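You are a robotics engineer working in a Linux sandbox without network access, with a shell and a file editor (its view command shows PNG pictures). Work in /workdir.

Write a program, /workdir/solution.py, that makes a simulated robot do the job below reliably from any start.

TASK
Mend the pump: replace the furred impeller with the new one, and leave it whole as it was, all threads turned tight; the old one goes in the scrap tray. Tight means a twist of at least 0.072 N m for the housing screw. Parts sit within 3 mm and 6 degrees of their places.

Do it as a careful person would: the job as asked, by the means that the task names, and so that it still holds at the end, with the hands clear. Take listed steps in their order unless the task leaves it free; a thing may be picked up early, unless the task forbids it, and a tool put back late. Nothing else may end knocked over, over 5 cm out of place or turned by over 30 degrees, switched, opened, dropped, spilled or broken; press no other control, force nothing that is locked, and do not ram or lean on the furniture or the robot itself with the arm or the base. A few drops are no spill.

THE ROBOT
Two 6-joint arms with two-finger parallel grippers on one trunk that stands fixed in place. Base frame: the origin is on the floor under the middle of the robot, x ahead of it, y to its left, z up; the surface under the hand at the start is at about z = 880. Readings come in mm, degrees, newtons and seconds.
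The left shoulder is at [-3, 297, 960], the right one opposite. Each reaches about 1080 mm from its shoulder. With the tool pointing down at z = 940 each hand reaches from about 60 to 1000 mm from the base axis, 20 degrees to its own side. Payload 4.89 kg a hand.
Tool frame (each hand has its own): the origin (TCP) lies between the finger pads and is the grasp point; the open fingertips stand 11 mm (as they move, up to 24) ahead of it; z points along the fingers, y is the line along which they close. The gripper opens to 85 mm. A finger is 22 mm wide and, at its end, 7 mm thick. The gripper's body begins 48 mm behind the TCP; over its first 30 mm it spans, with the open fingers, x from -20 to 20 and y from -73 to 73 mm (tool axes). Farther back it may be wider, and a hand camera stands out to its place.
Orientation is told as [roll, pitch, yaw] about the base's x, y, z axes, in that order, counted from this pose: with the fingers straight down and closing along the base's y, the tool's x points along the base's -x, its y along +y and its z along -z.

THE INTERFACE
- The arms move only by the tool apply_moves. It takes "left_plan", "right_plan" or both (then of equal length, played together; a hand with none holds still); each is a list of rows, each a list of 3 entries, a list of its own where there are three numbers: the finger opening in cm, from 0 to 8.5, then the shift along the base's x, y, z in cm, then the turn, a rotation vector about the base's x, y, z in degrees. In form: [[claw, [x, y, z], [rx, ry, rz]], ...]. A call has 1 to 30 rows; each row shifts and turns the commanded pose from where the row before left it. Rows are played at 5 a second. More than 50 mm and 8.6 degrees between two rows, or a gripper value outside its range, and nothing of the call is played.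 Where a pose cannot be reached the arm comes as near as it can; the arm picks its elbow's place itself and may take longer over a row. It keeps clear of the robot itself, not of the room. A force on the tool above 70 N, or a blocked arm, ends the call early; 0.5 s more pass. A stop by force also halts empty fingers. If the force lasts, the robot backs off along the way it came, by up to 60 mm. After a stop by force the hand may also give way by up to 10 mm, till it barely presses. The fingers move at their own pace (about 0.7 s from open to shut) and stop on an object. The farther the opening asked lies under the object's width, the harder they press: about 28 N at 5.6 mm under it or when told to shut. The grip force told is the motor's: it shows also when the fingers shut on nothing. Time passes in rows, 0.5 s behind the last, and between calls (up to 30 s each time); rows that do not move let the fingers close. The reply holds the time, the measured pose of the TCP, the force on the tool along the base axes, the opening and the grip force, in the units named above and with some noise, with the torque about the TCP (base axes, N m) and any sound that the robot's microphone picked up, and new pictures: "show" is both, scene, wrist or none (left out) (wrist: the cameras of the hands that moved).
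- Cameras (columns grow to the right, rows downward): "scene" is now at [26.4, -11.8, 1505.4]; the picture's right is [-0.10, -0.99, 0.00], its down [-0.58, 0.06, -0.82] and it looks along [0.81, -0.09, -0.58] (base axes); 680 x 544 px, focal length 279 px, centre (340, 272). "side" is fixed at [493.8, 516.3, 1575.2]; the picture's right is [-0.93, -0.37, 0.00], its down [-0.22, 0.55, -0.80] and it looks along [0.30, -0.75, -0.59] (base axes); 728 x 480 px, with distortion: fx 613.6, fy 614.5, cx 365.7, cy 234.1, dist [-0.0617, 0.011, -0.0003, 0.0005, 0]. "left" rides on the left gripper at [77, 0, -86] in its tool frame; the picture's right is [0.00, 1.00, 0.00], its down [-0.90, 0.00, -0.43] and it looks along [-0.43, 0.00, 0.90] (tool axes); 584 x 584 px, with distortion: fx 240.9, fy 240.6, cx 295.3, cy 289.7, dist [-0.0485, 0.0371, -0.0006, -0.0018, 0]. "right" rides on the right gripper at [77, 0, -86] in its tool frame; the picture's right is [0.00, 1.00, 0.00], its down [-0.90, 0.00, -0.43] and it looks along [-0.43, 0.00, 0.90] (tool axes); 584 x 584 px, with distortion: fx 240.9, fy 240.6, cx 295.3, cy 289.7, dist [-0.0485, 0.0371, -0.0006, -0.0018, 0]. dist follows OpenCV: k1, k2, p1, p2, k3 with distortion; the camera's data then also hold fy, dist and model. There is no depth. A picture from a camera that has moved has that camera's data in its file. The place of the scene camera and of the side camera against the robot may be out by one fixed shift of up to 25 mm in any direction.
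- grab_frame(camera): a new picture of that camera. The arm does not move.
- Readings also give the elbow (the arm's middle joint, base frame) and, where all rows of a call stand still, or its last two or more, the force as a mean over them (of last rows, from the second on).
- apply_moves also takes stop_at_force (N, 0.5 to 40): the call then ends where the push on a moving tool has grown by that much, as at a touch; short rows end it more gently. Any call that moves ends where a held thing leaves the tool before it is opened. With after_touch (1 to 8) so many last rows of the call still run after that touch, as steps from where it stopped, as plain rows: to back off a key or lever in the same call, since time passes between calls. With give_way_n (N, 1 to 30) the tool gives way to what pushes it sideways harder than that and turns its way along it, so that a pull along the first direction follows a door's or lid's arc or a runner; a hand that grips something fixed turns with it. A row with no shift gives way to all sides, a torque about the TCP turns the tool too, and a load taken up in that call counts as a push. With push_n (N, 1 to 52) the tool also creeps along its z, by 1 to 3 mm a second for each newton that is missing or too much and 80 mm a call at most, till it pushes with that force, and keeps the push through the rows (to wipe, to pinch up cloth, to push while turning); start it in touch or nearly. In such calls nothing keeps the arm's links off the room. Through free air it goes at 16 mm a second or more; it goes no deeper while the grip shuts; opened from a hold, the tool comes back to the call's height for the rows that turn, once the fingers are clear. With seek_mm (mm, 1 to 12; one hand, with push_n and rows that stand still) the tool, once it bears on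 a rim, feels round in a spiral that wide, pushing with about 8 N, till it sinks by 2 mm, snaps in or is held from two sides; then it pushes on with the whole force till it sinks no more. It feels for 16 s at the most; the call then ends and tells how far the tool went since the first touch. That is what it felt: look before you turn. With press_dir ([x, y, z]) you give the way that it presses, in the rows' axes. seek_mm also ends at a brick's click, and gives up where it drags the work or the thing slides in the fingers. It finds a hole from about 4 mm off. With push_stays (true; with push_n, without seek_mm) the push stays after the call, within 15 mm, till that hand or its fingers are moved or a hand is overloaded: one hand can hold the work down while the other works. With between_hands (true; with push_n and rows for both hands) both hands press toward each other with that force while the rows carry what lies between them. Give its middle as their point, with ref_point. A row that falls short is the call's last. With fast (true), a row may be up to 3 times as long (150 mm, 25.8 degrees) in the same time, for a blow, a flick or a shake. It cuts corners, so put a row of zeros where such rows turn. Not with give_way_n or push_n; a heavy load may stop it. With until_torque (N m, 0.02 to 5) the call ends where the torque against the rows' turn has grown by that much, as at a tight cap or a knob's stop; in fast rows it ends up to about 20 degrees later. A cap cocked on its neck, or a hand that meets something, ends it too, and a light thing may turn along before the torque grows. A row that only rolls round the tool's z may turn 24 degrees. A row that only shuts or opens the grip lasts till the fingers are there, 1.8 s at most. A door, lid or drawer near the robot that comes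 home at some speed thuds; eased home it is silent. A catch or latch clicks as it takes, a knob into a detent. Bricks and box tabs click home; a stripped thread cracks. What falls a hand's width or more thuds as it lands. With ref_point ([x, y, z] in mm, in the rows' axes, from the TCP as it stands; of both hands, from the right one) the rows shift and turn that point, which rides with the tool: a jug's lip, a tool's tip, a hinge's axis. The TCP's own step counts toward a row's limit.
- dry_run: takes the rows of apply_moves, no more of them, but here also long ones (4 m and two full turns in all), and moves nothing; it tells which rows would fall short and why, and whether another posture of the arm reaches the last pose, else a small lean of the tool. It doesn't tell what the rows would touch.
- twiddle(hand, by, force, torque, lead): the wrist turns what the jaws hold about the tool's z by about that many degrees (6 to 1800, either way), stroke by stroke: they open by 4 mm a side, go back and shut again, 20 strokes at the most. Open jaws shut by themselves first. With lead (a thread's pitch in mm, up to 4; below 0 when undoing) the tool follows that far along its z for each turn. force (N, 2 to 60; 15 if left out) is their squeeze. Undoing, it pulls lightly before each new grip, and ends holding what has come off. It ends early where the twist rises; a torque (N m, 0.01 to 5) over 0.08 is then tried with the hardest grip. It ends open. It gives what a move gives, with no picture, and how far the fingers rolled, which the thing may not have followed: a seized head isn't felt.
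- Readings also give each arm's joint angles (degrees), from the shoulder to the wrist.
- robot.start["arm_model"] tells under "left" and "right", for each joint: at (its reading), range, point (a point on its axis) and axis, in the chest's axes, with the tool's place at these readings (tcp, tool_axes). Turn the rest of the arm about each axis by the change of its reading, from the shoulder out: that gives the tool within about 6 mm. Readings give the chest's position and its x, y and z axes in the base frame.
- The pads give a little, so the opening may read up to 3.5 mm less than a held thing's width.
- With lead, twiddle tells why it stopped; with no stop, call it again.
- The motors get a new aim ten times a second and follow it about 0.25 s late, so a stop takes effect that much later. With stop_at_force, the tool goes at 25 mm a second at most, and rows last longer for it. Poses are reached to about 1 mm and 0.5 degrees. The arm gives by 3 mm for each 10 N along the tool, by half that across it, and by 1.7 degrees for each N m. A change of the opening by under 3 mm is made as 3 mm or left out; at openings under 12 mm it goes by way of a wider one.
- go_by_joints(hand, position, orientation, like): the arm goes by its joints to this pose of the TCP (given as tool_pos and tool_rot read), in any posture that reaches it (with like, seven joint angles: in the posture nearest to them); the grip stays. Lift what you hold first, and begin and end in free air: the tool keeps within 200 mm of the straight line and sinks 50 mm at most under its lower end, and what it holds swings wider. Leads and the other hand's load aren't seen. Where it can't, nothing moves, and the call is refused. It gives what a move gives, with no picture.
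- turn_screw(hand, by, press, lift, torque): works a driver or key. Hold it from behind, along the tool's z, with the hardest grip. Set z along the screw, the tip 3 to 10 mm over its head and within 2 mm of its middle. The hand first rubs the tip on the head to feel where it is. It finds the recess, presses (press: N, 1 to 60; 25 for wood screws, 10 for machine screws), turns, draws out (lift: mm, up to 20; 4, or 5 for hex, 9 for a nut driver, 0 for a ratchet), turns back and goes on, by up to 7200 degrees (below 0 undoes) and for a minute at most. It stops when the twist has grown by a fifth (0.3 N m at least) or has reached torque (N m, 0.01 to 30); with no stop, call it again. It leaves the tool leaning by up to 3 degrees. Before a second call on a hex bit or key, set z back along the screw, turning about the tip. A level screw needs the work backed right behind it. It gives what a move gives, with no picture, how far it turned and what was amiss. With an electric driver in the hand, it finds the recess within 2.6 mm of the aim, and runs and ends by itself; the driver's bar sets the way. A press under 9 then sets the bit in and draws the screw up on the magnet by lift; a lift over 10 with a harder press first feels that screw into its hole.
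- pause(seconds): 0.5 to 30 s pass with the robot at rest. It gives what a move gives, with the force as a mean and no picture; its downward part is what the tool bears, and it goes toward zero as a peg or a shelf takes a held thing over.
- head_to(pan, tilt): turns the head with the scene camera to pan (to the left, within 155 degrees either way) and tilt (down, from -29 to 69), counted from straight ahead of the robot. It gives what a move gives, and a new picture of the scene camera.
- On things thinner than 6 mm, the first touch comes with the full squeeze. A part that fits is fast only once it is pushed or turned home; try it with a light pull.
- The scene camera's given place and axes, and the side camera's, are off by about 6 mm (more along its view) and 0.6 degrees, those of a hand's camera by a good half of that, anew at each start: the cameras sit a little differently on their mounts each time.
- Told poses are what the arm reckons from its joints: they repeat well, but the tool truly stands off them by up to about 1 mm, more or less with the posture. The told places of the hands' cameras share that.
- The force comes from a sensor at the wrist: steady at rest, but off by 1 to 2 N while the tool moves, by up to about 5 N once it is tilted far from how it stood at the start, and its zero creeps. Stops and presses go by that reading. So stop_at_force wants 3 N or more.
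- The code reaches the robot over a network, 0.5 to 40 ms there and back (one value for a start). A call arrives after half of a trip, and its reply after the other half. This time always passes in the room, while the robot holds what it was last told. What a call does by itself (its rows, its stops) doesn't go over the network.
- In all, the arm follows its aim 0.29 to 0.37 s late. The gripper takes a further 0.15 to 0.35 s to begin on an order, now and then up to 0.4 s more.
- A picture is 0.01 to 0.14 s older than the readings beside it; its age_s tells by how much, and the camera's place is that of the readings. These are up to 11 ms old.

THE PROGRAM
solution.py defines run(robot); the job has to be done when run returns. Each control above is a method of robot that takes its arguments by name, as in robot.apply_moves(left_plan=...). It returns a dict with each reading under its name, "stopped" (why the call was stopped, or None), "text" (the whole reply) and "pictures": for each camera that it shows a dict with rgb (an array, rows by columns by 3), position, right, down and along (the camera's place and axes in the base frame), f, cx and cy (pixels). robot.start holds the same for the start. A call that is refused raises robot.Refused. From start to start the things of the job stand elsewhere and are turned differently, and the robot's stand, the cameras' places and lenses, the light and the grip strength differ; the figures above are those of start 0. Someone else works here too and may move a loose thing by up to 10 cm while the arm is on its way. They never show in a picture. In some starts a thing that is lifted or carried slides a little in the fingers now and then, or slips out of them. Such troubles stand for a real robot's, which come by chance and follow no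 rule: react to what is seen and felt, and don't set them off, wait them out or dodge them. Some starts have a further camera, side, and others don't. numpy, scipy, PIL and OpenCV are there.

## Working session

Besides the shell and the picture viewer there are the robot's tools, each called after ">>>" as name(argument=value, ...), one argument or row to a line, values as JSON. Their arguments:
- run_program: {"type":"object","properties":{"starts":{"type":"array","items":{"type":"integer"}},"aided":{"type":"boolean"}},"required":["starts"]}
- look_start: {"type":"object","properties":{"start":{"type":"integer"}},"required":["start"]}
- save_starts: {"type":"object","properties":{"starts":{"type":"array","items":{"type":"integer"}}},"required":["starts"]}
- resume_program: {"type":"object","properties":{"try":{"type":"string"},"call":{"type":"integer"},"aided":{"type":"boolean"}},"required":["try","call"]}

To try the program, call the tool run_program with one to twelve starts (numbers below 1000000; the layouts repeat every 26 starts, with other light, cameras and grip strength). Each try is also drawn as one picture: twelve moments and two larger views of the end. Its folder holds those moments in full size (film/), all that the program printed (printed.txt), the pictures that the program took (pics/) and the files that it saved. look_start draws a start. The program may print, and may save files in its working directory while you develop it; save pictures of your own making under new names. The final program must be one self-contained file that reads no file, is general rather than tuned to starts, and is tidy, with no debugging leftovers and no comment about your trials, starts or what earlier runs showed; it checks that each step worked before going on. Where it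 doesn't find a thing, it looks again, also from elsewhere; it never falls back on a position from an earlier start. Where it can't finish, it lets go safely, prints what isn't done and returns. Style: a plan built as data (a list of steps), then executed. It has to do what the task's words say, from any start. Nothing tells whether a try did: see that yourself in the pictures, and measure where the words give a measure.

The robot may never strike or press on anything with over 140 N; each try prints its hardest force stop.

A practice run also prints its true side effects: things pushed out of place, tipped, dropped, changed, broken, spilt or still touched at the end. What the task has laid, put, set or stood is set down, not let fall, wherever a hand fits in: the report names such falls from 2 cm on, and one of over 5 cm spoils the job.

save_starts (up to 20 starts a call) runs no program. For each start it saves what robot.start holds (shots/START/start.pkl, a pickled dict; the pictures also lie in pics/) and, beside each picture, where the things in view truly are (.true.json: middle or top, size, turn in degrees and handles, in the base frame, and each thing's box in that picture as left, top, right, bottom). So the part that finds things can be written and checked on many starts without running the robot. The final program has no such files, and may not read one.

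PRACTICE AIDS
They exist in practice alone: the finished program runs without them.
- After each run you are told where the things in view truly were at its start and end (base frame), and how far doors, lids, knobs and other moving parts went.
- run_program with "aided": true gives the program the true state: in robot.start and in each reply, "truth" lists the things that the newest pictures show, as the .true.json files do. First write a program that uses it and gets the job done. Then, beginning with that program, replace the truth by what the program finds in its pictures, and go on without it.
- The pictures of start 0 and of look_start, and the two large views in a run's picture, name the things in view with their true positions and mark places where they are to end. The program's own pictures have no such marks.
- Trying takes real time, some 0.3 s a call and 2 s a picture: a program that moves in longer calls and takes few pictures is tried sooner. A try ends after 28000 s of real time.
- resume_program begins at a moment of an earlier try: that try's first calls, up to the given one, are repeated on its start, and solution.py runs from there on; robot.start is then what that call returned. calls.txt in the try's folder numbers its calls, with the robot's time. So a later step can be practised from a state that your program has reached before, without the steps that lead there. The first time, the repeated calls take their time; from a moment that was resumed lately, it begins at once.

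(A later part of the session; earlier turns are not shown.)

```bash
cd /workdir; for s in 1 4; do echo == $s; sed -n '/DUMP held/,$p' runs/015_start$s/log.txt | grep -v "pic \|    down\|^    X $" | cut -c1-190; done
```

```text
== 1
DUMP held t 66.0
pump [0.13 0.08 0.  ] 0.1 0.76
contact 7.27
  stroke 84.0 [0.12 0.23 6.48] [-1.   0.6  8.7] -0.0 29.3 
  stroke 92.5 [ 0.12 -0.19  7.3 ] [-0.8  0.5  7.7] -0.0 29.3 
  stroke 100.9 [0.38 0.27 7.9 ] [-0.5  0.4  8.3] -0.01 29.3 
  stroke 109.4 [-0.07  0.02  8.28] [-0.8  0.8  7.2] -0.0 29.3 
  stroke 121.6 [ 0.28 -0.21  8.88] [-0.9  1.1  8.7] -0.01 29.3 
  stroke 130.3 [ 0.35 -0.26  9.31] [-0.4  0.9  7.9] -0.0 29.3 
  stroke 138.8 [ 0.12 -0.62 10.1 ] [0.1 0.7 7.8] -0.02 29.3 
  stroke 148.5 [3.20e-01 1.00e-02 1.04e+01] [-0.9  1.   7.4] -0.03 29.3 
  stroke 157.0 [ 0.79 -0.92 10.5 ] [-0.5  0.7  6.8] 0.02 29.3 
  stroke 165.5 [ 0.75 -0.28 10.69] [-0.6  1.   5.4] -0.0 29.3 
  stroke 174.0 [ 0.89 -0.7  10.6 ] [-0.2  0.5  6.6] 0.01 29.3 
risen 3.91
    T housing screw [795.0, 77.0, 962.0] -45.0 0 [954.0, 970.0]
    T housing screw [795.0, -19.0, 957.0] -90.0 0 [949.0, 965.0]
pump [ 0.12 -0.06  0.  ] -0.21 0.87
contact 6.96
  stroke 195.3 [ 0.29 -0.96  6.26] [ 0.2 -1.   6.6] -0.02 29.3 
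  stroke 203.8 [-0.02 -0.4   6.74] [ 0.6 -1.1  5.5] -0.02 29.3 
  stroke 212.2 [ 0.27 -0.39  7.16] [ 0.1 -1.1  5.6] -0.02 29.3 
  stroke 222.0 [ 0.35 -0.41  7.63] [-0.9 -0.7  6.2] 0.0 29.3 
  stroke 230.5 [ 0.12 -0.24  8.42] [-0.2 -0.5  6.6] 0.0 29.3 
  stroke 238.9 [ 0.05 -0.31  8.93] [-0.2 -0.6  4.9] -0.01 29.3 
  stroke 247.4 [ 0.1  -0.21  9.53] [ 0.1 -0.9  4.9] -0.01 29.3 
  stroke 256.2 [ 0.39 -0.49 10.22] [ 0.2 -0.6  5.2] -0.01 29.3 
  stroke 264.8 [ 0.25  0.16 10.29] [ 0.3 -0.2  5.1] -0.02 29.3 
  stroke 273.3 [ 0.28  0.25 10.02] [ 0.3 -0.9  4.3] -0.0 29.3 
  stroke 282.0 [ 0.67  0.15 10.15] [ 0.  -0.3  4.8] -0.0 29.3 
risen 3.96
    T housing screw [795.0, 77.0, 962.0] -45.0 0 [954.0, 970.0]
    T housing screw [795.0, -18.0, 962.0] -51.0 0 [954.0, 970.0]
giving t 289.4 left [650.4, 32.6, 1143.2] [-45.1, -0.3, -0.2] F [-0.4, -1.2, -1.7] T [0.04, 0.03, 0.04] op 29.3 29.0 J 81.9 10.6 
driver [ 0.15 -0.47 -0.8 ] [-0.5   0.03  0.  ] [  0.27   1.31 203.7 ] 0.78
held left [  0.17  -0.09 -40.2 ] [ -0.28  -1.37 164.3 ]
there t 301.6 right [650.4, -4.1, 1115.0] [0.2, -44.3, 89.7] F [0.7, 1.1, 0.5] T [-0.12, 0.07, 0.09] op 54.5 0.1 J 83.1 -75.1 
shut t 303.6 right [650.5, -4.2, 1115.1] [0.2, -44.4, 89.7] F [1.6, 1.0, 0.7] T [-0.2, 0.09, 0.08] op 27.1 28.7 J 83.1 -75.1 
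 t 303.6 left [650.5, 32.7, 1142.9] [-45.0, -0.2, -0.3] F [0.0, -1.7, -1.4] T [0.18, 0.15, -0.1] op 29.3 29.0 J 81.8 10.6 
alone t 305.1 right [650.4, -4.1, 1114.9] [0.2, -44.4, 89.7] F [0.8, 1.0, 0.6] T [-0.12, 0.08, 0.08] op 27.1 29.0 J 83.1 -75.1 
driver [-0.21  0.42  0.86] [ 1.24  0.07 -0.  ] [ 5.0000e-02 -4.0000e+00  2.0531e+02] 0.51
held right [-85.22   0.55   4.82] [119.21  -0.68  10.09]
DUMP free t 314.9
pump [0.01 0.07 0.  ] 0.88
at t 326.1 left [790.8, 29.3, 1042.6] [-0.1, -10.0, 0.1] F [0.8, 0.0, -0.1] T [-0.03, 0.1, 0.0] op 54.0 0.1 J 47.9 19.7 
grip t 328.2 left [790.8, 29.4, 1042.5] [-0.1, -9.9, 0.1] F [0.7, -0.6, 0.3] T [0.1, 0.05, 0.02] op 31.9 28.7 J 47.9 19.6 
lift t 330.3 left [790.9, 29.2, 1045.1] [-0.1, -9.9, 0.1] F [0.5, -0.3, -0.6] T [0.04, 0.08, 0.0] op 31.9 29.3 J 47.5 19.7 
    X left joints allow a turn about the tool's z of: [190.0, -150.0]
lift t 331.5 left [790.8, 29.2, 1048.0] [-0.1, -9.9, 0.1] F [0.5, -0.2, -0.6] T [0.02, 0.08, 0.0] op 31.9 29.0 J 47.0 19.6 
    X left joints allow a turn about the tool's z of: [190.0, -150.0]
lift t 332.7 left [791.3, 29.3, 1050.8] [-0.1, -9.9, 0.1] F [0.7, 0.0, -0.8] T [0.0, 0.09, 0.01] op 31.9 28.7 J 46.6 19.6 
    X left joints allow a turn about the tool's z of: [190.0, -150.0]
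lift t 334.0 left [790.9, 30.1, 1054.4] [-0.1, -9.9, 0.1] F [0.7, -0.1, -0.8] T [-0.01, 0.1, 0.0] op 31.9 28.3 J 46.2 19.6 
    X left joints allow a turn about the tool's z of: [190.0, -150.0]
    T strainer [795.0, 30.0, 981.0] -90.0 0 [956.0, 1006.0]
    T pump housing [786.0, 30.0, 1010.0] -90.0 0 [968.0, 1052.0]
    T housing screw [795.0, 78.0, 969.0] -45.0 0 [961.0, 977.0]
    T housing screw [795.0, -17.0, 969.0] -51.0 0 [961.0, 977.0]
    T pump motor [795.0, 30.0, 934.0] -90.0 0 [890.0, 978.0]
lift t 337.6 left [790.9, 29.8, 1103.7] [-0.1, -9.9, 0.1] F [0.0, -0.1, -0.7] T [0.01, 0.0, 0.0] op 31.9 28.9 J 37.5 19.6 
    T strainer [795.0, 30.0, 981.0] -90.0 0 [956.0, 1006.0]
    T pump housing [786.0, 30.0, 1059.0] -90.0 0 [1017.0, 1101.0]
    T housing screw [795.0, 78.0, 1018.0] -45.0 0 [1010.0, 1026.0]
    T housing screw [795.0, -18.0, 1018.0] -51.0 0 [1010.0, 1026.0]
    T pump motor [795.0, 30.0, 934.0] -90.0 0 [890.0, 978.0]
low t 344.1 left [620.6, 59.5, 988.8] [-0.1, -9.9, 0.1] F [0.1, 0.0, -0.2] T [-0.02, 0.03, 0.0] op 31.9 28.8 J 90.4 22.4 
down t 347.7 left [620.4, 59.7, 966.3] [-0.1, -10.0, 0.1] F [1.0, 0.3, 0.3] T [-0.03, 0.12, 0.01] op 31.9 29.0 J 92.3 22.4 stopped in row 15 (left hand): the force on the tool changed by as 
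    T strainer [795.0, 30.0, 981.0] -90.0 0 [956.0, 1006.0]
    T pump housing [616.0, 59.0, 922.0] -90.0 0 [880.0, 964.0]
    T housing screw [625.0, 107.0, 888.0] -45.0 0 [880.0, 896.0]
    T housing screw [625.0, 12.0, 888.0] -51.0 0 [880.0, 896.0]
    T pump motor [795.0, 30.0, 934.0] -90.0 0 [890.0, 978.0]
    T strainer [795.0, 30.0, 981.0] -90.0 0 [956.0, 1006.0]
    T pump housing [616.0, 59.0, 922.0] -90.0 0 [880.0, 964.0]
    T housing screw [625.0, 107.0, 888.0] -45.0 0 [880.0, 896.0]
    T housing screw [625.0, 12.0, 888.0] -51.0 0 [880.0, 896.0]
    T pump motor [795.0, 30.0, 934.0] -90.0 0 [890.0, 978.0]
DUMP open t 352.8
== 4
DUMP held t 95.7
pump [-0.25 -0.11  0.  ] 0.2 0.95
contact 8.42
  stroke 111.7 [0.91 0.2  8.85] [-0.2 -0.3  8.9] -0.0 33.1 
  stroke 120.5 [ 1.14 -0.3   8.2 ] [0.5 0.1 5. ] -0.01 33.1 
  stroke 129.3 [ 1.1  -0.44  8.55] [0.1 0.4 4.6] 0.01 33.1 
  stroke 139.3 [ 0.95 -0.32  9.37] [0.1 1.  5.6] -0.01 33.1 
  stroke 148.0 [-0.58  0.18  8.1 ] [-0.8  0.6  4.7] -0.0 32.8 
  stroke 156.7 [-0.38  0.02  8.8 ] [-0.3  1.1  5.9] 0.0 32.8 
  stroke 166.8 [-0.33 -0.16  9.45] [-0.6  0.   6.4] -0.0 32.8 
  stroke 175.5 [ 0.12  0.1  10.1 ] [-0.6  0.2  4.4] -0.01 32.8 
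  stroke 186.8 [0.26 0.36 9.98] [-0.3  0.2  4.1] 0.01 32.8 
  stroke 195.5 [ 0.3  -0.17  7.9 ] [-0.2  0.3  2.8] 0.01 32.8 
  stroke 204.2 [0.5  0.14 8.15] [0.5 0.4 4.7] -0.01 32.8 
risen 3.17
    T housing screw [844.0, -72.0, 962.0] -80.0 0 [954.0, 970.0]
pump [0.   0.51 0.  ] 0.14 0.89
contact 4.32
  stroke 227.8 [ 0.25 -0.76  3.76] [-0.8 -0.7  6.5] -0.01 32.8 
  stroke 236.5 [-0.19 -0.56  4.41] [-0.5 -1.2  4.7] 0.01 32.8 
  stroke 245.2 [ 0.05 -0.94  5.12] [ 0.1 -0.8  6.6] -0.0 32.8 
  stroke 255.4 [ 0.76 -1.34  2.12] [ 0.2 -1.5 -1. ] 0.02 32.8 
  stroke 268.2 [-4.72 -4.72  1.84] [-2.8 -2.7  6.7] -0.01 32.8 
  stroke 278.2 [-3.78 -4.27  1.86] [-2.7 -3.1  5.9] -0.0 32.8 
risen 1.36
    T housing screw [844.0, -72.0, 962.0] -80.0 0 [954.0, 970.0]
    T housing screw [845.0, -168.0, 959.0] 21.0 0 [951.0, 967.0]
giving t 286.2 right [649.8, -31.6, 1142.3] [44.6, 0.1, 0.1] F [1.2, 1.3, 0.8] T [-0.29, 0.14, 0.12] op 32.8 42.4 J 81.6 11.0 
driver [ 0.96 -2.85 -3.75] [-2.31 -0.94 -0.  ] [ -2.38   5.4  200.55] 0.67
held right [ -3.01   1.08 -44.32] [ 6.3500e+00 -1.0000e-01  1.5996e+02]
there t 299.0 left [648.5, 2.3, 1116.7] [-2.7, -45.8, -86.0] F [1.8, 0.6, 1.2] T [0.03, 0.13, -0.19] op 53.8 0.0 J 84.1 -72.3 
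shut t 300.5 left [648.4, 2.3, 1116.8] [-2.7, -45.8, -86.0] F [1.4, 0.5, 1.1] T [0.03, 0.15, -0.16] op 27.3 42.9 J 84.1 -72.3 
 t 300.5 right [649.5, -31.4, 1142.5] [44.5, 0.1, 0.1] F [1.1, 0.9, 0.6] T [-0.24, 0.07, 0.04] op 32.8 42.7 J 81.6 11.1 
alone t 302.0 left [648.5, 2.3, 1116.5] [-2.7, -45.8, -86.0] F [1.6, 0.6, 1.4] T [0.04, 0.13, -0.18] op 27.3 42.3 J 84.1 -72.3 
driver [ 0.19 -0.    0.71] [-0.51  0.56  0.  ] [  2.21   1.81 205.19] 0.53
held left [-85.83  -0.     5.45] [118.65  -0.5    7.97]
DUMP free t 312.3
pump [0.44 0.44 0.  ] 0.87
at t 324.1 right [840.3, -119.3, 1042.0] [-0.1, -9.9, 0.2] F [-1.1, -0.5, -0.3] T [0.09, -0.17, 0.03] op 53.4 0.1 J 46.0 12.2 
grip t 325.6 right [840.3, -119.3, 1042.0] [-0.1, -9.9, 0.0] F [-1.5, -0.5, -0.2] T [0.18, -0.18, 0.07] op 32.0 42.7 J 46.0 12.4 
lift t 327.8 right [840.6, -119.5, 1043.7] [-0.1, -9.8, 0.0] F [-0.7, -0.6, -1.5] T [0.11, -0.1, 0.04] op 32.0 42.7 J 45.7 12.4 
    X right joints allow a turn about the tool's z of: [160.0, -180.0]
lift t 329.1 right [840.7, -119.2, 1044.9] [0.3, -9.7, -0.1] F [-1.4, -0.2, -8.1] T [0.33, -0.04, -0.03] op 32.0 42.7 J 45.4 12.3 
    X right joints allow a turn about the tool's z of: [160.0, -180.0]
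lift t 330.4 right [841.3, -118.6, 1047.3] [0.7, -9.6, 0.0] F [-1.9, 1.4, -9.4] T [0.54, -0.04, 0.11] op 32.0 42.6 J 45.0 12.1 
    X right joints allow a turn about the tool's z of: [160.0, -180.0]
lift t 331.8 right [841.8, -118.3, 1050.2] [0.8, -9.6, -0.2] F [-1.8, 1.3, -10.6] T [0.59, -0.06, 0.0] op 32.0 42.8 J 44.5 12.3 
    X right joints allow a turn about the tool's z of: [160.0, -180.0]
    T pump housing [837.0, -117.0, 1006.0] -90.0 1 [963.0, 1050.0]
    T housing screw [845.0, -69.0, 966.0] -80.0 1 [958.0, 974.0]
    T housing screw [846.0, -165.0, 965.0] 21.0 3 [956.0, 973.0]
    T pump motor [845.0, -119.0, 937.0] -90.0 3 [890.0, 984.0]
lift t 335.5 right [841.5, -119.2, 1102.3] [0.0, -9.8, -0.1] F [-0.4, -0.1, -12.8] T [0.07, -0.07, -0.01] op 32.0 42.6 J 34.8 12.4 
    T pump housing [837.0, -118.0, 1058.0] -90.0 1 [1015.0, 1101.0]
    T housing screw [845.0, -70.0, 1018.0] -79.0 1 [1010.0, 1026.0]
    T housing screw [845.0, -166.0, 1017.0] 21.0 8 [1008.0, 1026.0]
    T pump motor [845.0, -122.0, 986.0] -90.0 8 [934.0, 1038.0]
```

```bash
cd /workdir; ls; wc -l src/*.py dev/*; ls runs | tail -20; ls runs/015_start9
```

```text
dev
pics
runs
shots
solution.py
src
start0
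   97 src/10_geom.py
  198 src/20_vision.py
   74 src/30_shapes.py
  205 src/40_motion.py
  222 src/50_job.py
   40 dev/ba0.py
    2 dev/c0.npy
    3 dev/cal007.pkl
   39 dev/cam.py
   30 dev/core.py
   52 dev/dbg.py
   44 dev/kin.py
   61 dev/lib0.py
    3 dev/mk.sh
   19 dev/mont.py
   17 dev/t1.py
   22 dev/t10.py
   29 dev/t11.py
   17 dev/t12.py
   39 dev/t13.py
    5 dev/t2.py
   12 dev/t3.py
   20 dev/t4.py
   11 dev/t5.py
   25 dev/t6.py
   11 dev/t7.py
   28 dev/t8.py
    8 dev/t9.py
   18 dev/v.py
 1351 total
005_start22
006_start0
007_start22
007_start9
008_start22
008_start4
009_start22
009_start4
010_start22
011_start22
012_start22
013_start1
013_start22
013_start4
013_start9
014_start22
015_start1
015_start22
015_start4
015_start9
calls.txt
film
film.png
free.txt
held.txt
log.txt
open.txt
pics
printed.txt
solution.py
v001.pkl
v002.pkl
v003.pkl
v004.pkl
v005.pkl
v006.pkl
v007.pkl
v008.pkl
v009.pkl
v010.pkl
v011.pkl
v012.pkl
v013.pkl
v014.pkl
v015.pkl
v016.pkl
v017.pkl
v018.pkl
v019.pkl
v020.pkl
v021.pkl
v022.pkl
v023.pkl
v024.pkl
v025.pkl
v026.pkl
v027.pkl
v028.pkl
v029.pkl
```

```bash
cd /workdir; cat src/10_geom.py src/20_vision.py src/30_shapes.py
```

```text
import math

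import cv2
import numpy as np
from scipy.spatial.transform import Rotation

# ---------------------------------------------------------------------------
# Geometry (mm and degrees throughout)
# ---------------------------------------------------------------------------

X, Y, Z = np.eye(3)
DOWN = np.diag([-1.0, 1.0, -1.0])  # the tool's axes at orientation [0, 0, 0]


class Trouble(Exception):
    """A step did not work out."""


def vec(*values):
    return np.array(values, float)


def unit(v):
    return v / np.linalg.norm(v, axis=-1, keepdims=True)


def norm(v):
    return float(np.linalg.norm(v))


def turn(rotvec):
    return cv2.Rodrigues(np.radians(np.asarray(rotvec, float)))[0]


def rotvec(matrix):
    return Rotation.from_matrix(matrix).as_rotvec(degrees=True)


def swing(a, b):
    """The shortest turn that takes direction a to direction b."""
    axis = np.cross(unit(a), unit(b))
    if norm(axis) < 1e-9:
        return np.eye(3)
    return turn(unit(axis) * angle_between(a, b))


def angle_between(a, b):
    return math.degrees(math.atan2(norm(np.cross(a, b)), a @ b))


def heading(v):
    return math.degrees(math.atan2(v[1], v[0]))


def wrap(angle, period=360.0):
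    return (angle + period / 2) % period - period / 2


class Pose:
    """A rigid transform: pose @ pose composes, pose(points) maps points."""

    def __init__(self, p=(0, 0, 0), R=None):
        self.p = np.array(p, float)
        self.R = np.eye(3) if R is None else R

    def __matmul__(self, other):
        return Pose(self(other.p), self.R @ other.R)

    def __call__(self, points):
        return np.asarray(points, float) @ self.R.T + self.p

    def inverse(self):
        return Pose(-self.R.T @ self.p, self.R.T)

    def shifted(self, by):
        return Pose(self.p + by, self.R)

    def turned(self, matrix, about):
        return Pose(about + matrix @ (self.p - about), matrix @ self.R)

    def nudged(self, six):
        """Shifted and turned in its own axes."""
        return self @ Pose(six[:3], turn(six[3:]))

    @property
    def yaw(self):
        return heading(self.R[:, 0])

    @property
    def tilt(self):
        return angle_between(self.R[:, 2], Z)


def upright(p, yaw=0.0):
    return Pose(p, turn(Z * yaw))


# ---------------------------------------------------------------------------
# Pictures, and fitting the edges of known shapes to them
# ---------------------------------------------------------------------------


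CAMERA = Pose((77.0, 0.0, -85.5), np.array([[0, -0.9026, -0.4305], [1, 0, 0], [0, -0.4305, 0.9026]]))


class View:
    """One picture with its lens and the pose of its camera."""

    def __init__(self, picture, tcp=None, mount=np.zeros(6)):
        self.rgb = picture["rgb"]
        self.smooth = cv2.GaussianBlur(self.rgb.astype(np.float32), (0, 0), 0.6)
        axes = np.array([picture["right"], picture["down"], picture["along"]], float).T
        self.told = Pose(picture["position"], Rotation.from_matrix(axes).as_matrix())
        if tcp is not None:  # a hand's camera: tie it to the reading that the hand moves by
            self.told.p = tcp - self.told.R @ (CAMERA.R.T @ -CAMERA.p)
            self.tool = self.told @ CAMERA.inverse()
        self.pose = self.told.nudged(mount)
        self.focal = vec(picture["f"], picture.get("fy", picture["f"]))
        self.centre = vec(picture["cx"], picture["cy"]) - PIXEL_OFFSET
        self.dist = np.array(picture.get("dist", np.zeros(5)), float)

    def lens(self, q):
        """Pixels of points in the camera's frame; far outside for those out of sight."""
        xy = np.clip(q[..., :2] / np.maximum(q[..., 2:], 1.0), -1.6, 1.6)
        x, y = xy[..., 0], xy[..., 1]
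        k1, k2, p1, p2, k3 = self.dist
        r = x * x + y * y
        bent = np.stack([x * k + 2 * p1 * x * y + p2 * (r + 2 * x * x),
                         y * k + p1 * (r + 2 * y * y) + 2 * p2 * x * y], -1)
        return np.where(q[..., 2:] > 1.0, bent * self.focal + self.centre, -1000.0)

    def pixels(self, points):
        return self.lens(self.pose.inverse()(points))

    def ray(self, pixel):
        matrix = np.array([[self.focal[0], 0, self.centre[0]], [0, self.focal[1], self.centre[1]], [0, 0, 1]])
        x, y = cv2.undistortPointsIter(np.array(pixel, float).reshape(1, 1, 2), matrix, self.dist,
                                       None, None, (3, 30, 1e-9)).ravel()
        return unit(self.pose.R @ vec(x, y, 1))

    def inside(self, pixels, margin=2.0):
        limit = vec(*self.rgb.shape[1::-1]) - 1 - margin
        return np.all((pixels > margin) & (pixels < limit), axis=-1)

    def colours(self, pixels):
        """Colours at a two-dimensional array of pixels."""
        return cv2.remap(self.smooth, pixels.astype(np.float32), None, cv2.INTER_CUBIC,
                         borderMode=cv2.BORDER_REPLICATE)

    def flat(self, xs, ys, z):
        """The level plane at height z as a picture (rows along x), and where it is in sight."""
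        pixels = self.pixels(np.stack(np.broadcast_arrays(xs[:, None], ys[None, :], z), -1))
        return self.colours(pixels), self.inside(pixels)


# An edge sample is a row of 12: point, tangent, outward direction, and the mix
# of colours in which the inner side is the brighter one (zeros: unknown).
ANY = vec(0, 0, 0)
LIGHT = vec(0.2, 0.3, 0.5)
WARM = vec(0.5, 0.2, -1.2)
RED = vec(0.8, -0.9, 0.0)


def edge(points, tangents, outward, mix):
    return np.hstack(np.broadcast_arrays(points, tangents, outward, mix))


def line(a, b, outward, mix=ANY, gap=3.0):
    a, b = np.array(a, float), np.array(b, float)
    count = max(2, int(norm(b - a) / gap))
    share = (np.arange(count)[:, None] + 0.5) / count
    return edge(a + share * (b - a), unit(b - a), np.array(outward, float), mix)


def circle(centre, radius, mix=ANY, count=48, axes=(X, Y)):
    angles = np.linspace(0, 2 * np.pi, count, endpoint=False)[:, None]
    out = np.cos(angles) * axes[0] + np.sin(angles) * axes[1]
    along = np.cos(angles) * axes[1] - np.sin(angles) * axes[0]
    return edge(np.array(centre, float) + radius * out, along, out, mix)


def rectangle(half_x, half_y, z, mix=ANY, gap=3.0, corner=2.0):
    a, b = half_x - corner, half_y - corner
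    return np.vstack([line((s * half_x, -b, z), (s * half_x, b, z), s * X, mix, gap) for s in (-1, 1)]
                     + [line((-a, s * half_y, z), (a, s * half_y, z), s * Y, mix, gap) for s in (-1, 1)])


def flanks(eye, profile, mix=ANY, gap=3.0):
    """Both outlines of a body round the z axis; profile lists (z, radius)."""
    toward = unit(eye * vec(1, 1, 0))
    across = np.cross(Z, toward)
    rows = []
    for (z0, r0), (z1, r1) in zip(profile, profile[1:]):
        slope = (r1 - r0) / (z1 - z0)
        facing = (r0 + slope * (eye[2] - z0)) / norm(eye[:2])
        if abs(facing) < 0.95:
            for side in (-1, 1):
                out = facing * toward + side * math.sqrt(1 - facing ** 2) * across
                rows.append(line(out * r0 + z0 * Z, out * r1 + z1 * Z, out, mix, gap))
    return np.vstack(rows) if rows else np.zeros((0, 12))


def faces_eye(samples, eye):
    return np.sum((eye - samples[:, :3]) * samples[:, 6:9], axis=1) > 0


def within(profile, points):
    """Which points lie inside a body round the z axis."""
    heights, radii = np.array(profile, float).T
    return np.hypot(points[..., 0], points[..., 1]) < np.interp(points[..., 2], heights, radii - 0.5, 0, 0)


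def unhidden(samples, eye, solid):
    """The samples that the eye sees; solid(points) tells which points lie inside something."""
    way = eye - samples[:, :3]
    steps = np.minimum(np.geomspace(2, 200, 48), np.linalg.norm(way, axis=1, keepdims=True) - 30)
    return samples[~solid(samples[:, None, :3] + steps[..., None] * unit(way)[:, None]).any(axis=1)]


def in_picture(view, seen, samples):
    """Pixels and outward normals of edge samples; seen maps them to the camera's frame."""
    pixels = view.lens(seen(samples[:, :3]))
    along = view.lens(seen(samples[:, :3] + 0.5 * samples[:, 3:6])) - pixels
    out = view.lens(seen(samples[:, :3] + 0.5 * samples[:, 6:9])) - pixels
    normals = along[:, ::-1] * vec(1, -1) / np.maximum(np.linalg.norm(along, axis=1, keepdims=True), 1e-9)
    return pixels, normals * np.sign(np.sum(normals * out, axis=1, keepdims=True))


def contrast(step, mix):
    """How well colour steps (inner minus outer; samples, places, 3) suit their edges."""
    return np.where(mix.any(axis=1)[:, None], np.einsum("nkc,nc->nk", step, mix),
                    np.sqrt(np.mean(step ** 2, axis=-1)))


def find_edges(view, seen, samples, reach, floor=5.0):
    """For each sample the best edge within reach pixels: (its pixel, normal, found or not)."""
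    pixels, normals = in_picture(view, seen, samples)
    offsets = np.arange(-reach - 1, reach + 1.01, 0.5)
    strip = pixels[:, None] + offsets[None, :, None] * normals[:, None]
    sideways = (normals[:, ::-1] * vec(0.8, -0.8))[:, None]
    profile = (view.colours(strip - sideways) + view.colours(strip) + view.colours(strip + sideways)) / 3
    score = contrast(profile[:, :-2] - profile[:, 2:], samples[:, 9:])
    before, here, after = score[:, :-2], score[:, 1:-1], score[:, 2:]
    offsets = offsets[2:-2]
    peaks = np.where((here >= before) & (here > after) & (here > floor),
                     np.sqrt(np.abs(here)) * np.exp(-0.5 * (offsets / reach) ** 2), 0)
    best = (np.arange(len(samples)), peaks.argmax(axis=1))
    bend = np.minimum(before[best] - 2 * here[best] + after[best], -1e-6)
    shift = offsets[best[1]] + np.clip(0.25 * (before[best] - after[best]) / bend, -0.5, 0.5)
    found = (peaks[best] > 0) & view.inside(pixels, reach + 2)
    return pixels + shift[:, None] * normals, normals, found


def fit(terms, spread, reaches=(5, 4, 3, 2, 1.5)):
    """Fit unknowns that start at zero and are expected within their spread.

    A term is (view, shape, seen): shape(eye) gives the edge samples of a thing in its own
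    frame, and seen(unknowns) its pose in the camera's frame. Gives the unknowns and, for
    each term, the share of its samples that lie on an edge."""
    spread = np.array(spread, float)
    free = np.flatnonzero(spread > 0)
    x = np.zeros(len(spread))
    for reach in reaches:
        matches = []
        for view, shape, seen in terms:
            samples = shape(seen(x).inverse().p)
            goal, normals, found = find_edges(view, seen(x), samples, reach)
            matches.append((view, seen, samples[found, :3], goal[found], normals[found], len(samples)))

        def misses(x):
            return [np.sum((view.lens(seen(x)(points)) - goal) * normals, axis=1)
                    for view, seen, points, goal, normals, _ in matches]

        for _ in range(4):
            miss = np.concatenate(misses(x))
            slopes = np.array([(np.concatenate(misses(x + 0.01 * step)) - miss) / 0.01
                               for step in np.eye(len(x))[free]])
            weights = 1 / (1 + (miss / (0.25 * reach)) ** 2) ** 2
            x[free] -= np.linalg.solve((slopes * weights) @ slopes.T + np.diag(spread[free] ** -2),
                                       (slopes * weights) @ miss + x[free] / spread[free] ** 2)
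    return x, [np.sum(np.abs(miss) < 0.8) / match[-1] for miss, match in zip(misses(x), matches)]


LEVEL = vec(10, 10, 0, 0, 0, 10)  # spread of a thing that stands at a known height
LOOSE = vec(10, 10, 10, 10, 10, 10)


def fit_pose(views, shape, guess, spread=LEVEL, reaches=(5, 4, 3, 2, 1.5)):
    """The pose of one thing near a guess, and the share of its edges that were found."""
    terms = [(view, shape, lambda x, start=view.pose.inverse() @ guess: start.nudged(x)) for view in views]
    x, shares = fit(terms, spread, reaches)
    return guess.nudged(x), float(np.mean(shares))


# ---------------------------------------------------------------------------
# The things of the job. Each frame lies in the middle of the thing's underside
# (the board's: on its top, under the pump), with x away from the pump's outlet.
# ---------------------------------------------------------------------------

PIXEL_OFFSET = 0.5
BOARD_MIDDLE, BOARD_HALF, BOARD_THICK = vec(10, 0, 0), (85.0, 280.0), 10.0
PLATE_TOP = 66.0  # the motor's face, over the board
FLANGE_HALF, FLANGE_THICK = (50.0, 56.0), 5.0
BOWL_RADIUS, BOWL_TOP = 39.0, 58.7
INLET_RADIUS, INLET_BORE, INLET_TOP = 16.0, 11.8, 84.1


HOUSING = [(0, BOWL_RADIUS), (BOWL_TOP, BOWL_RADIUS), (BOWL_TOP + 0.1, INLET_RADIUS), (INLET_TOP, INLET_RADIUS)]
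PUMP = [(0, 75), (PLATE_TOP + 5, 75), (PLATE_TOP + BOWL_TOP, 42), (PLATE_TOP + INLET_TOP, 18)]

# The driver's frame lies in its handle's end, with z toward the tip.
BUTT = [(0, 6), (1, 10), (3, 13.3), (6, 15.4), (16.3, 16.3)]
GRIP = [(16.3, 16.3), (54, 16.1), (66, 14.6), (77.5, 12.4)]
COLLAR = [(77.5, 12.4), (84, 12.1), (93, 13.2), (98, 12.4), (101, 9.4), (102, 5)]
SHAFT = [(102.1, 2.9), (189, 2.9)]
BIT = [(189, 2.8), (200, 2.7), (202.5, 2.0), (204.5, 0.8)]
DRIVER = BUTT + GRIP + COLLAR + SHAFT + BIT
TIP = vec(0, 0, 204.5)


def board_shape(eye):
    outline = rectangle(*BOARD_HALF, 0.0, WARM, gap=6.0)
    outline[:, :3] += BOARD_MIDDLE
    outline[faces_eye(outline, eye), 2] = -BOARD_THICK
    return unhidden(outline, eye, lambda points: within(PUMP, points))


def housing_shape(eye):
    flange = rectangle(*FLANGE_HALF, FLANGE_THICK, LIGHT)
    flange = flange[(flange[:, 0] > -49) | (np.abs(flange[:, 1]) > 18)]
    flange[faces_eye(flange, eye), 2] = 0.3
    samples = np.vstack([flange, circle(BOWL_TOP * Z, BOWL_RADIUS, count=72),
                         flanks(eye, [(FLANGE_THICK + 3, BOWL_RADIUS), (BOWL_TOP - 2, BOWL_RADIUS)], gap=5.0)])
    return np.vstack([unhidden(samples, eye, lambda points: within(HOUSING, points)),
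                      circle(INLET_TOP * Z, INLET_BORE, -LIGHT)])


def driver_shape(eye):
    rows = [flanks(eye, BUTT, RED, 1.0), flanks(eye, GRIP, -LIGHT), flanks(eye, COLLAR, RED, 1.0),
            flanks(eye, SHAFT, ANY, 4.0), flanks(eye, BIT, -LIGHT, 1.0)]
    for (z, radius), out, mix in ((GRIP[0], Z, RED), (GRIP[-1], -Z, RED), (BIT[0], -Z, -LIGHT)):
        ring = circle(z * Z, radius, mix, 36)
        ring = ring[np.sum(unit((eye - ring[:, :3]) * vec(1, 1, 0)) * ring[:, 6:9], axis=1) > 0.5]
        ring[:, 6:9] = out
        rows.append(ring)
    return unhidden(np.vstack(rows), eye, lambda points: within(DRIVER, points))


def gripper_solid(opening):
    """Tells which points in a tool's frame lie in its gripper, with a margin."""
    def solid(points):
        x, y, z = np.abs(points[..., 0]), np.abs(points[..., 1]), points[..., 2]
        fingers = (y > opening / 2 - 1) & (y < opening / 2 + 16 + 0.6 * np.maximum(-z, 0)) & (z < 27)
        return np.where(z > -46, fingers & (x < np.where(z > -16, 14, 22)), (x < 40) & (y < 60))
    return solid


def fingers_shape(eye):
    """The outline of the wide open fingers' pads, in the tool's frame."""
    rows = []
    for s in (-1, 1):
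        rows += [line((8.5, s * 44.5, 11), (8.5, s * 48, 11), X, -LIGHT, 0.4),
                 line((5.5, s * 42.75, 11), (-5, s * 42.75, 11), -s * Y, -LIGHT, 1.0),
                 line((-10.3, s * 42.5, 4), (-10.3, s * 42.5, -23), -X, -LIGHT, 2.0),
                 line((9, s * 50.65, 9), (9, s * 50.65, 3), s * Y, -LIGHT, 1.0)]
    return np.vstack(rows)
```

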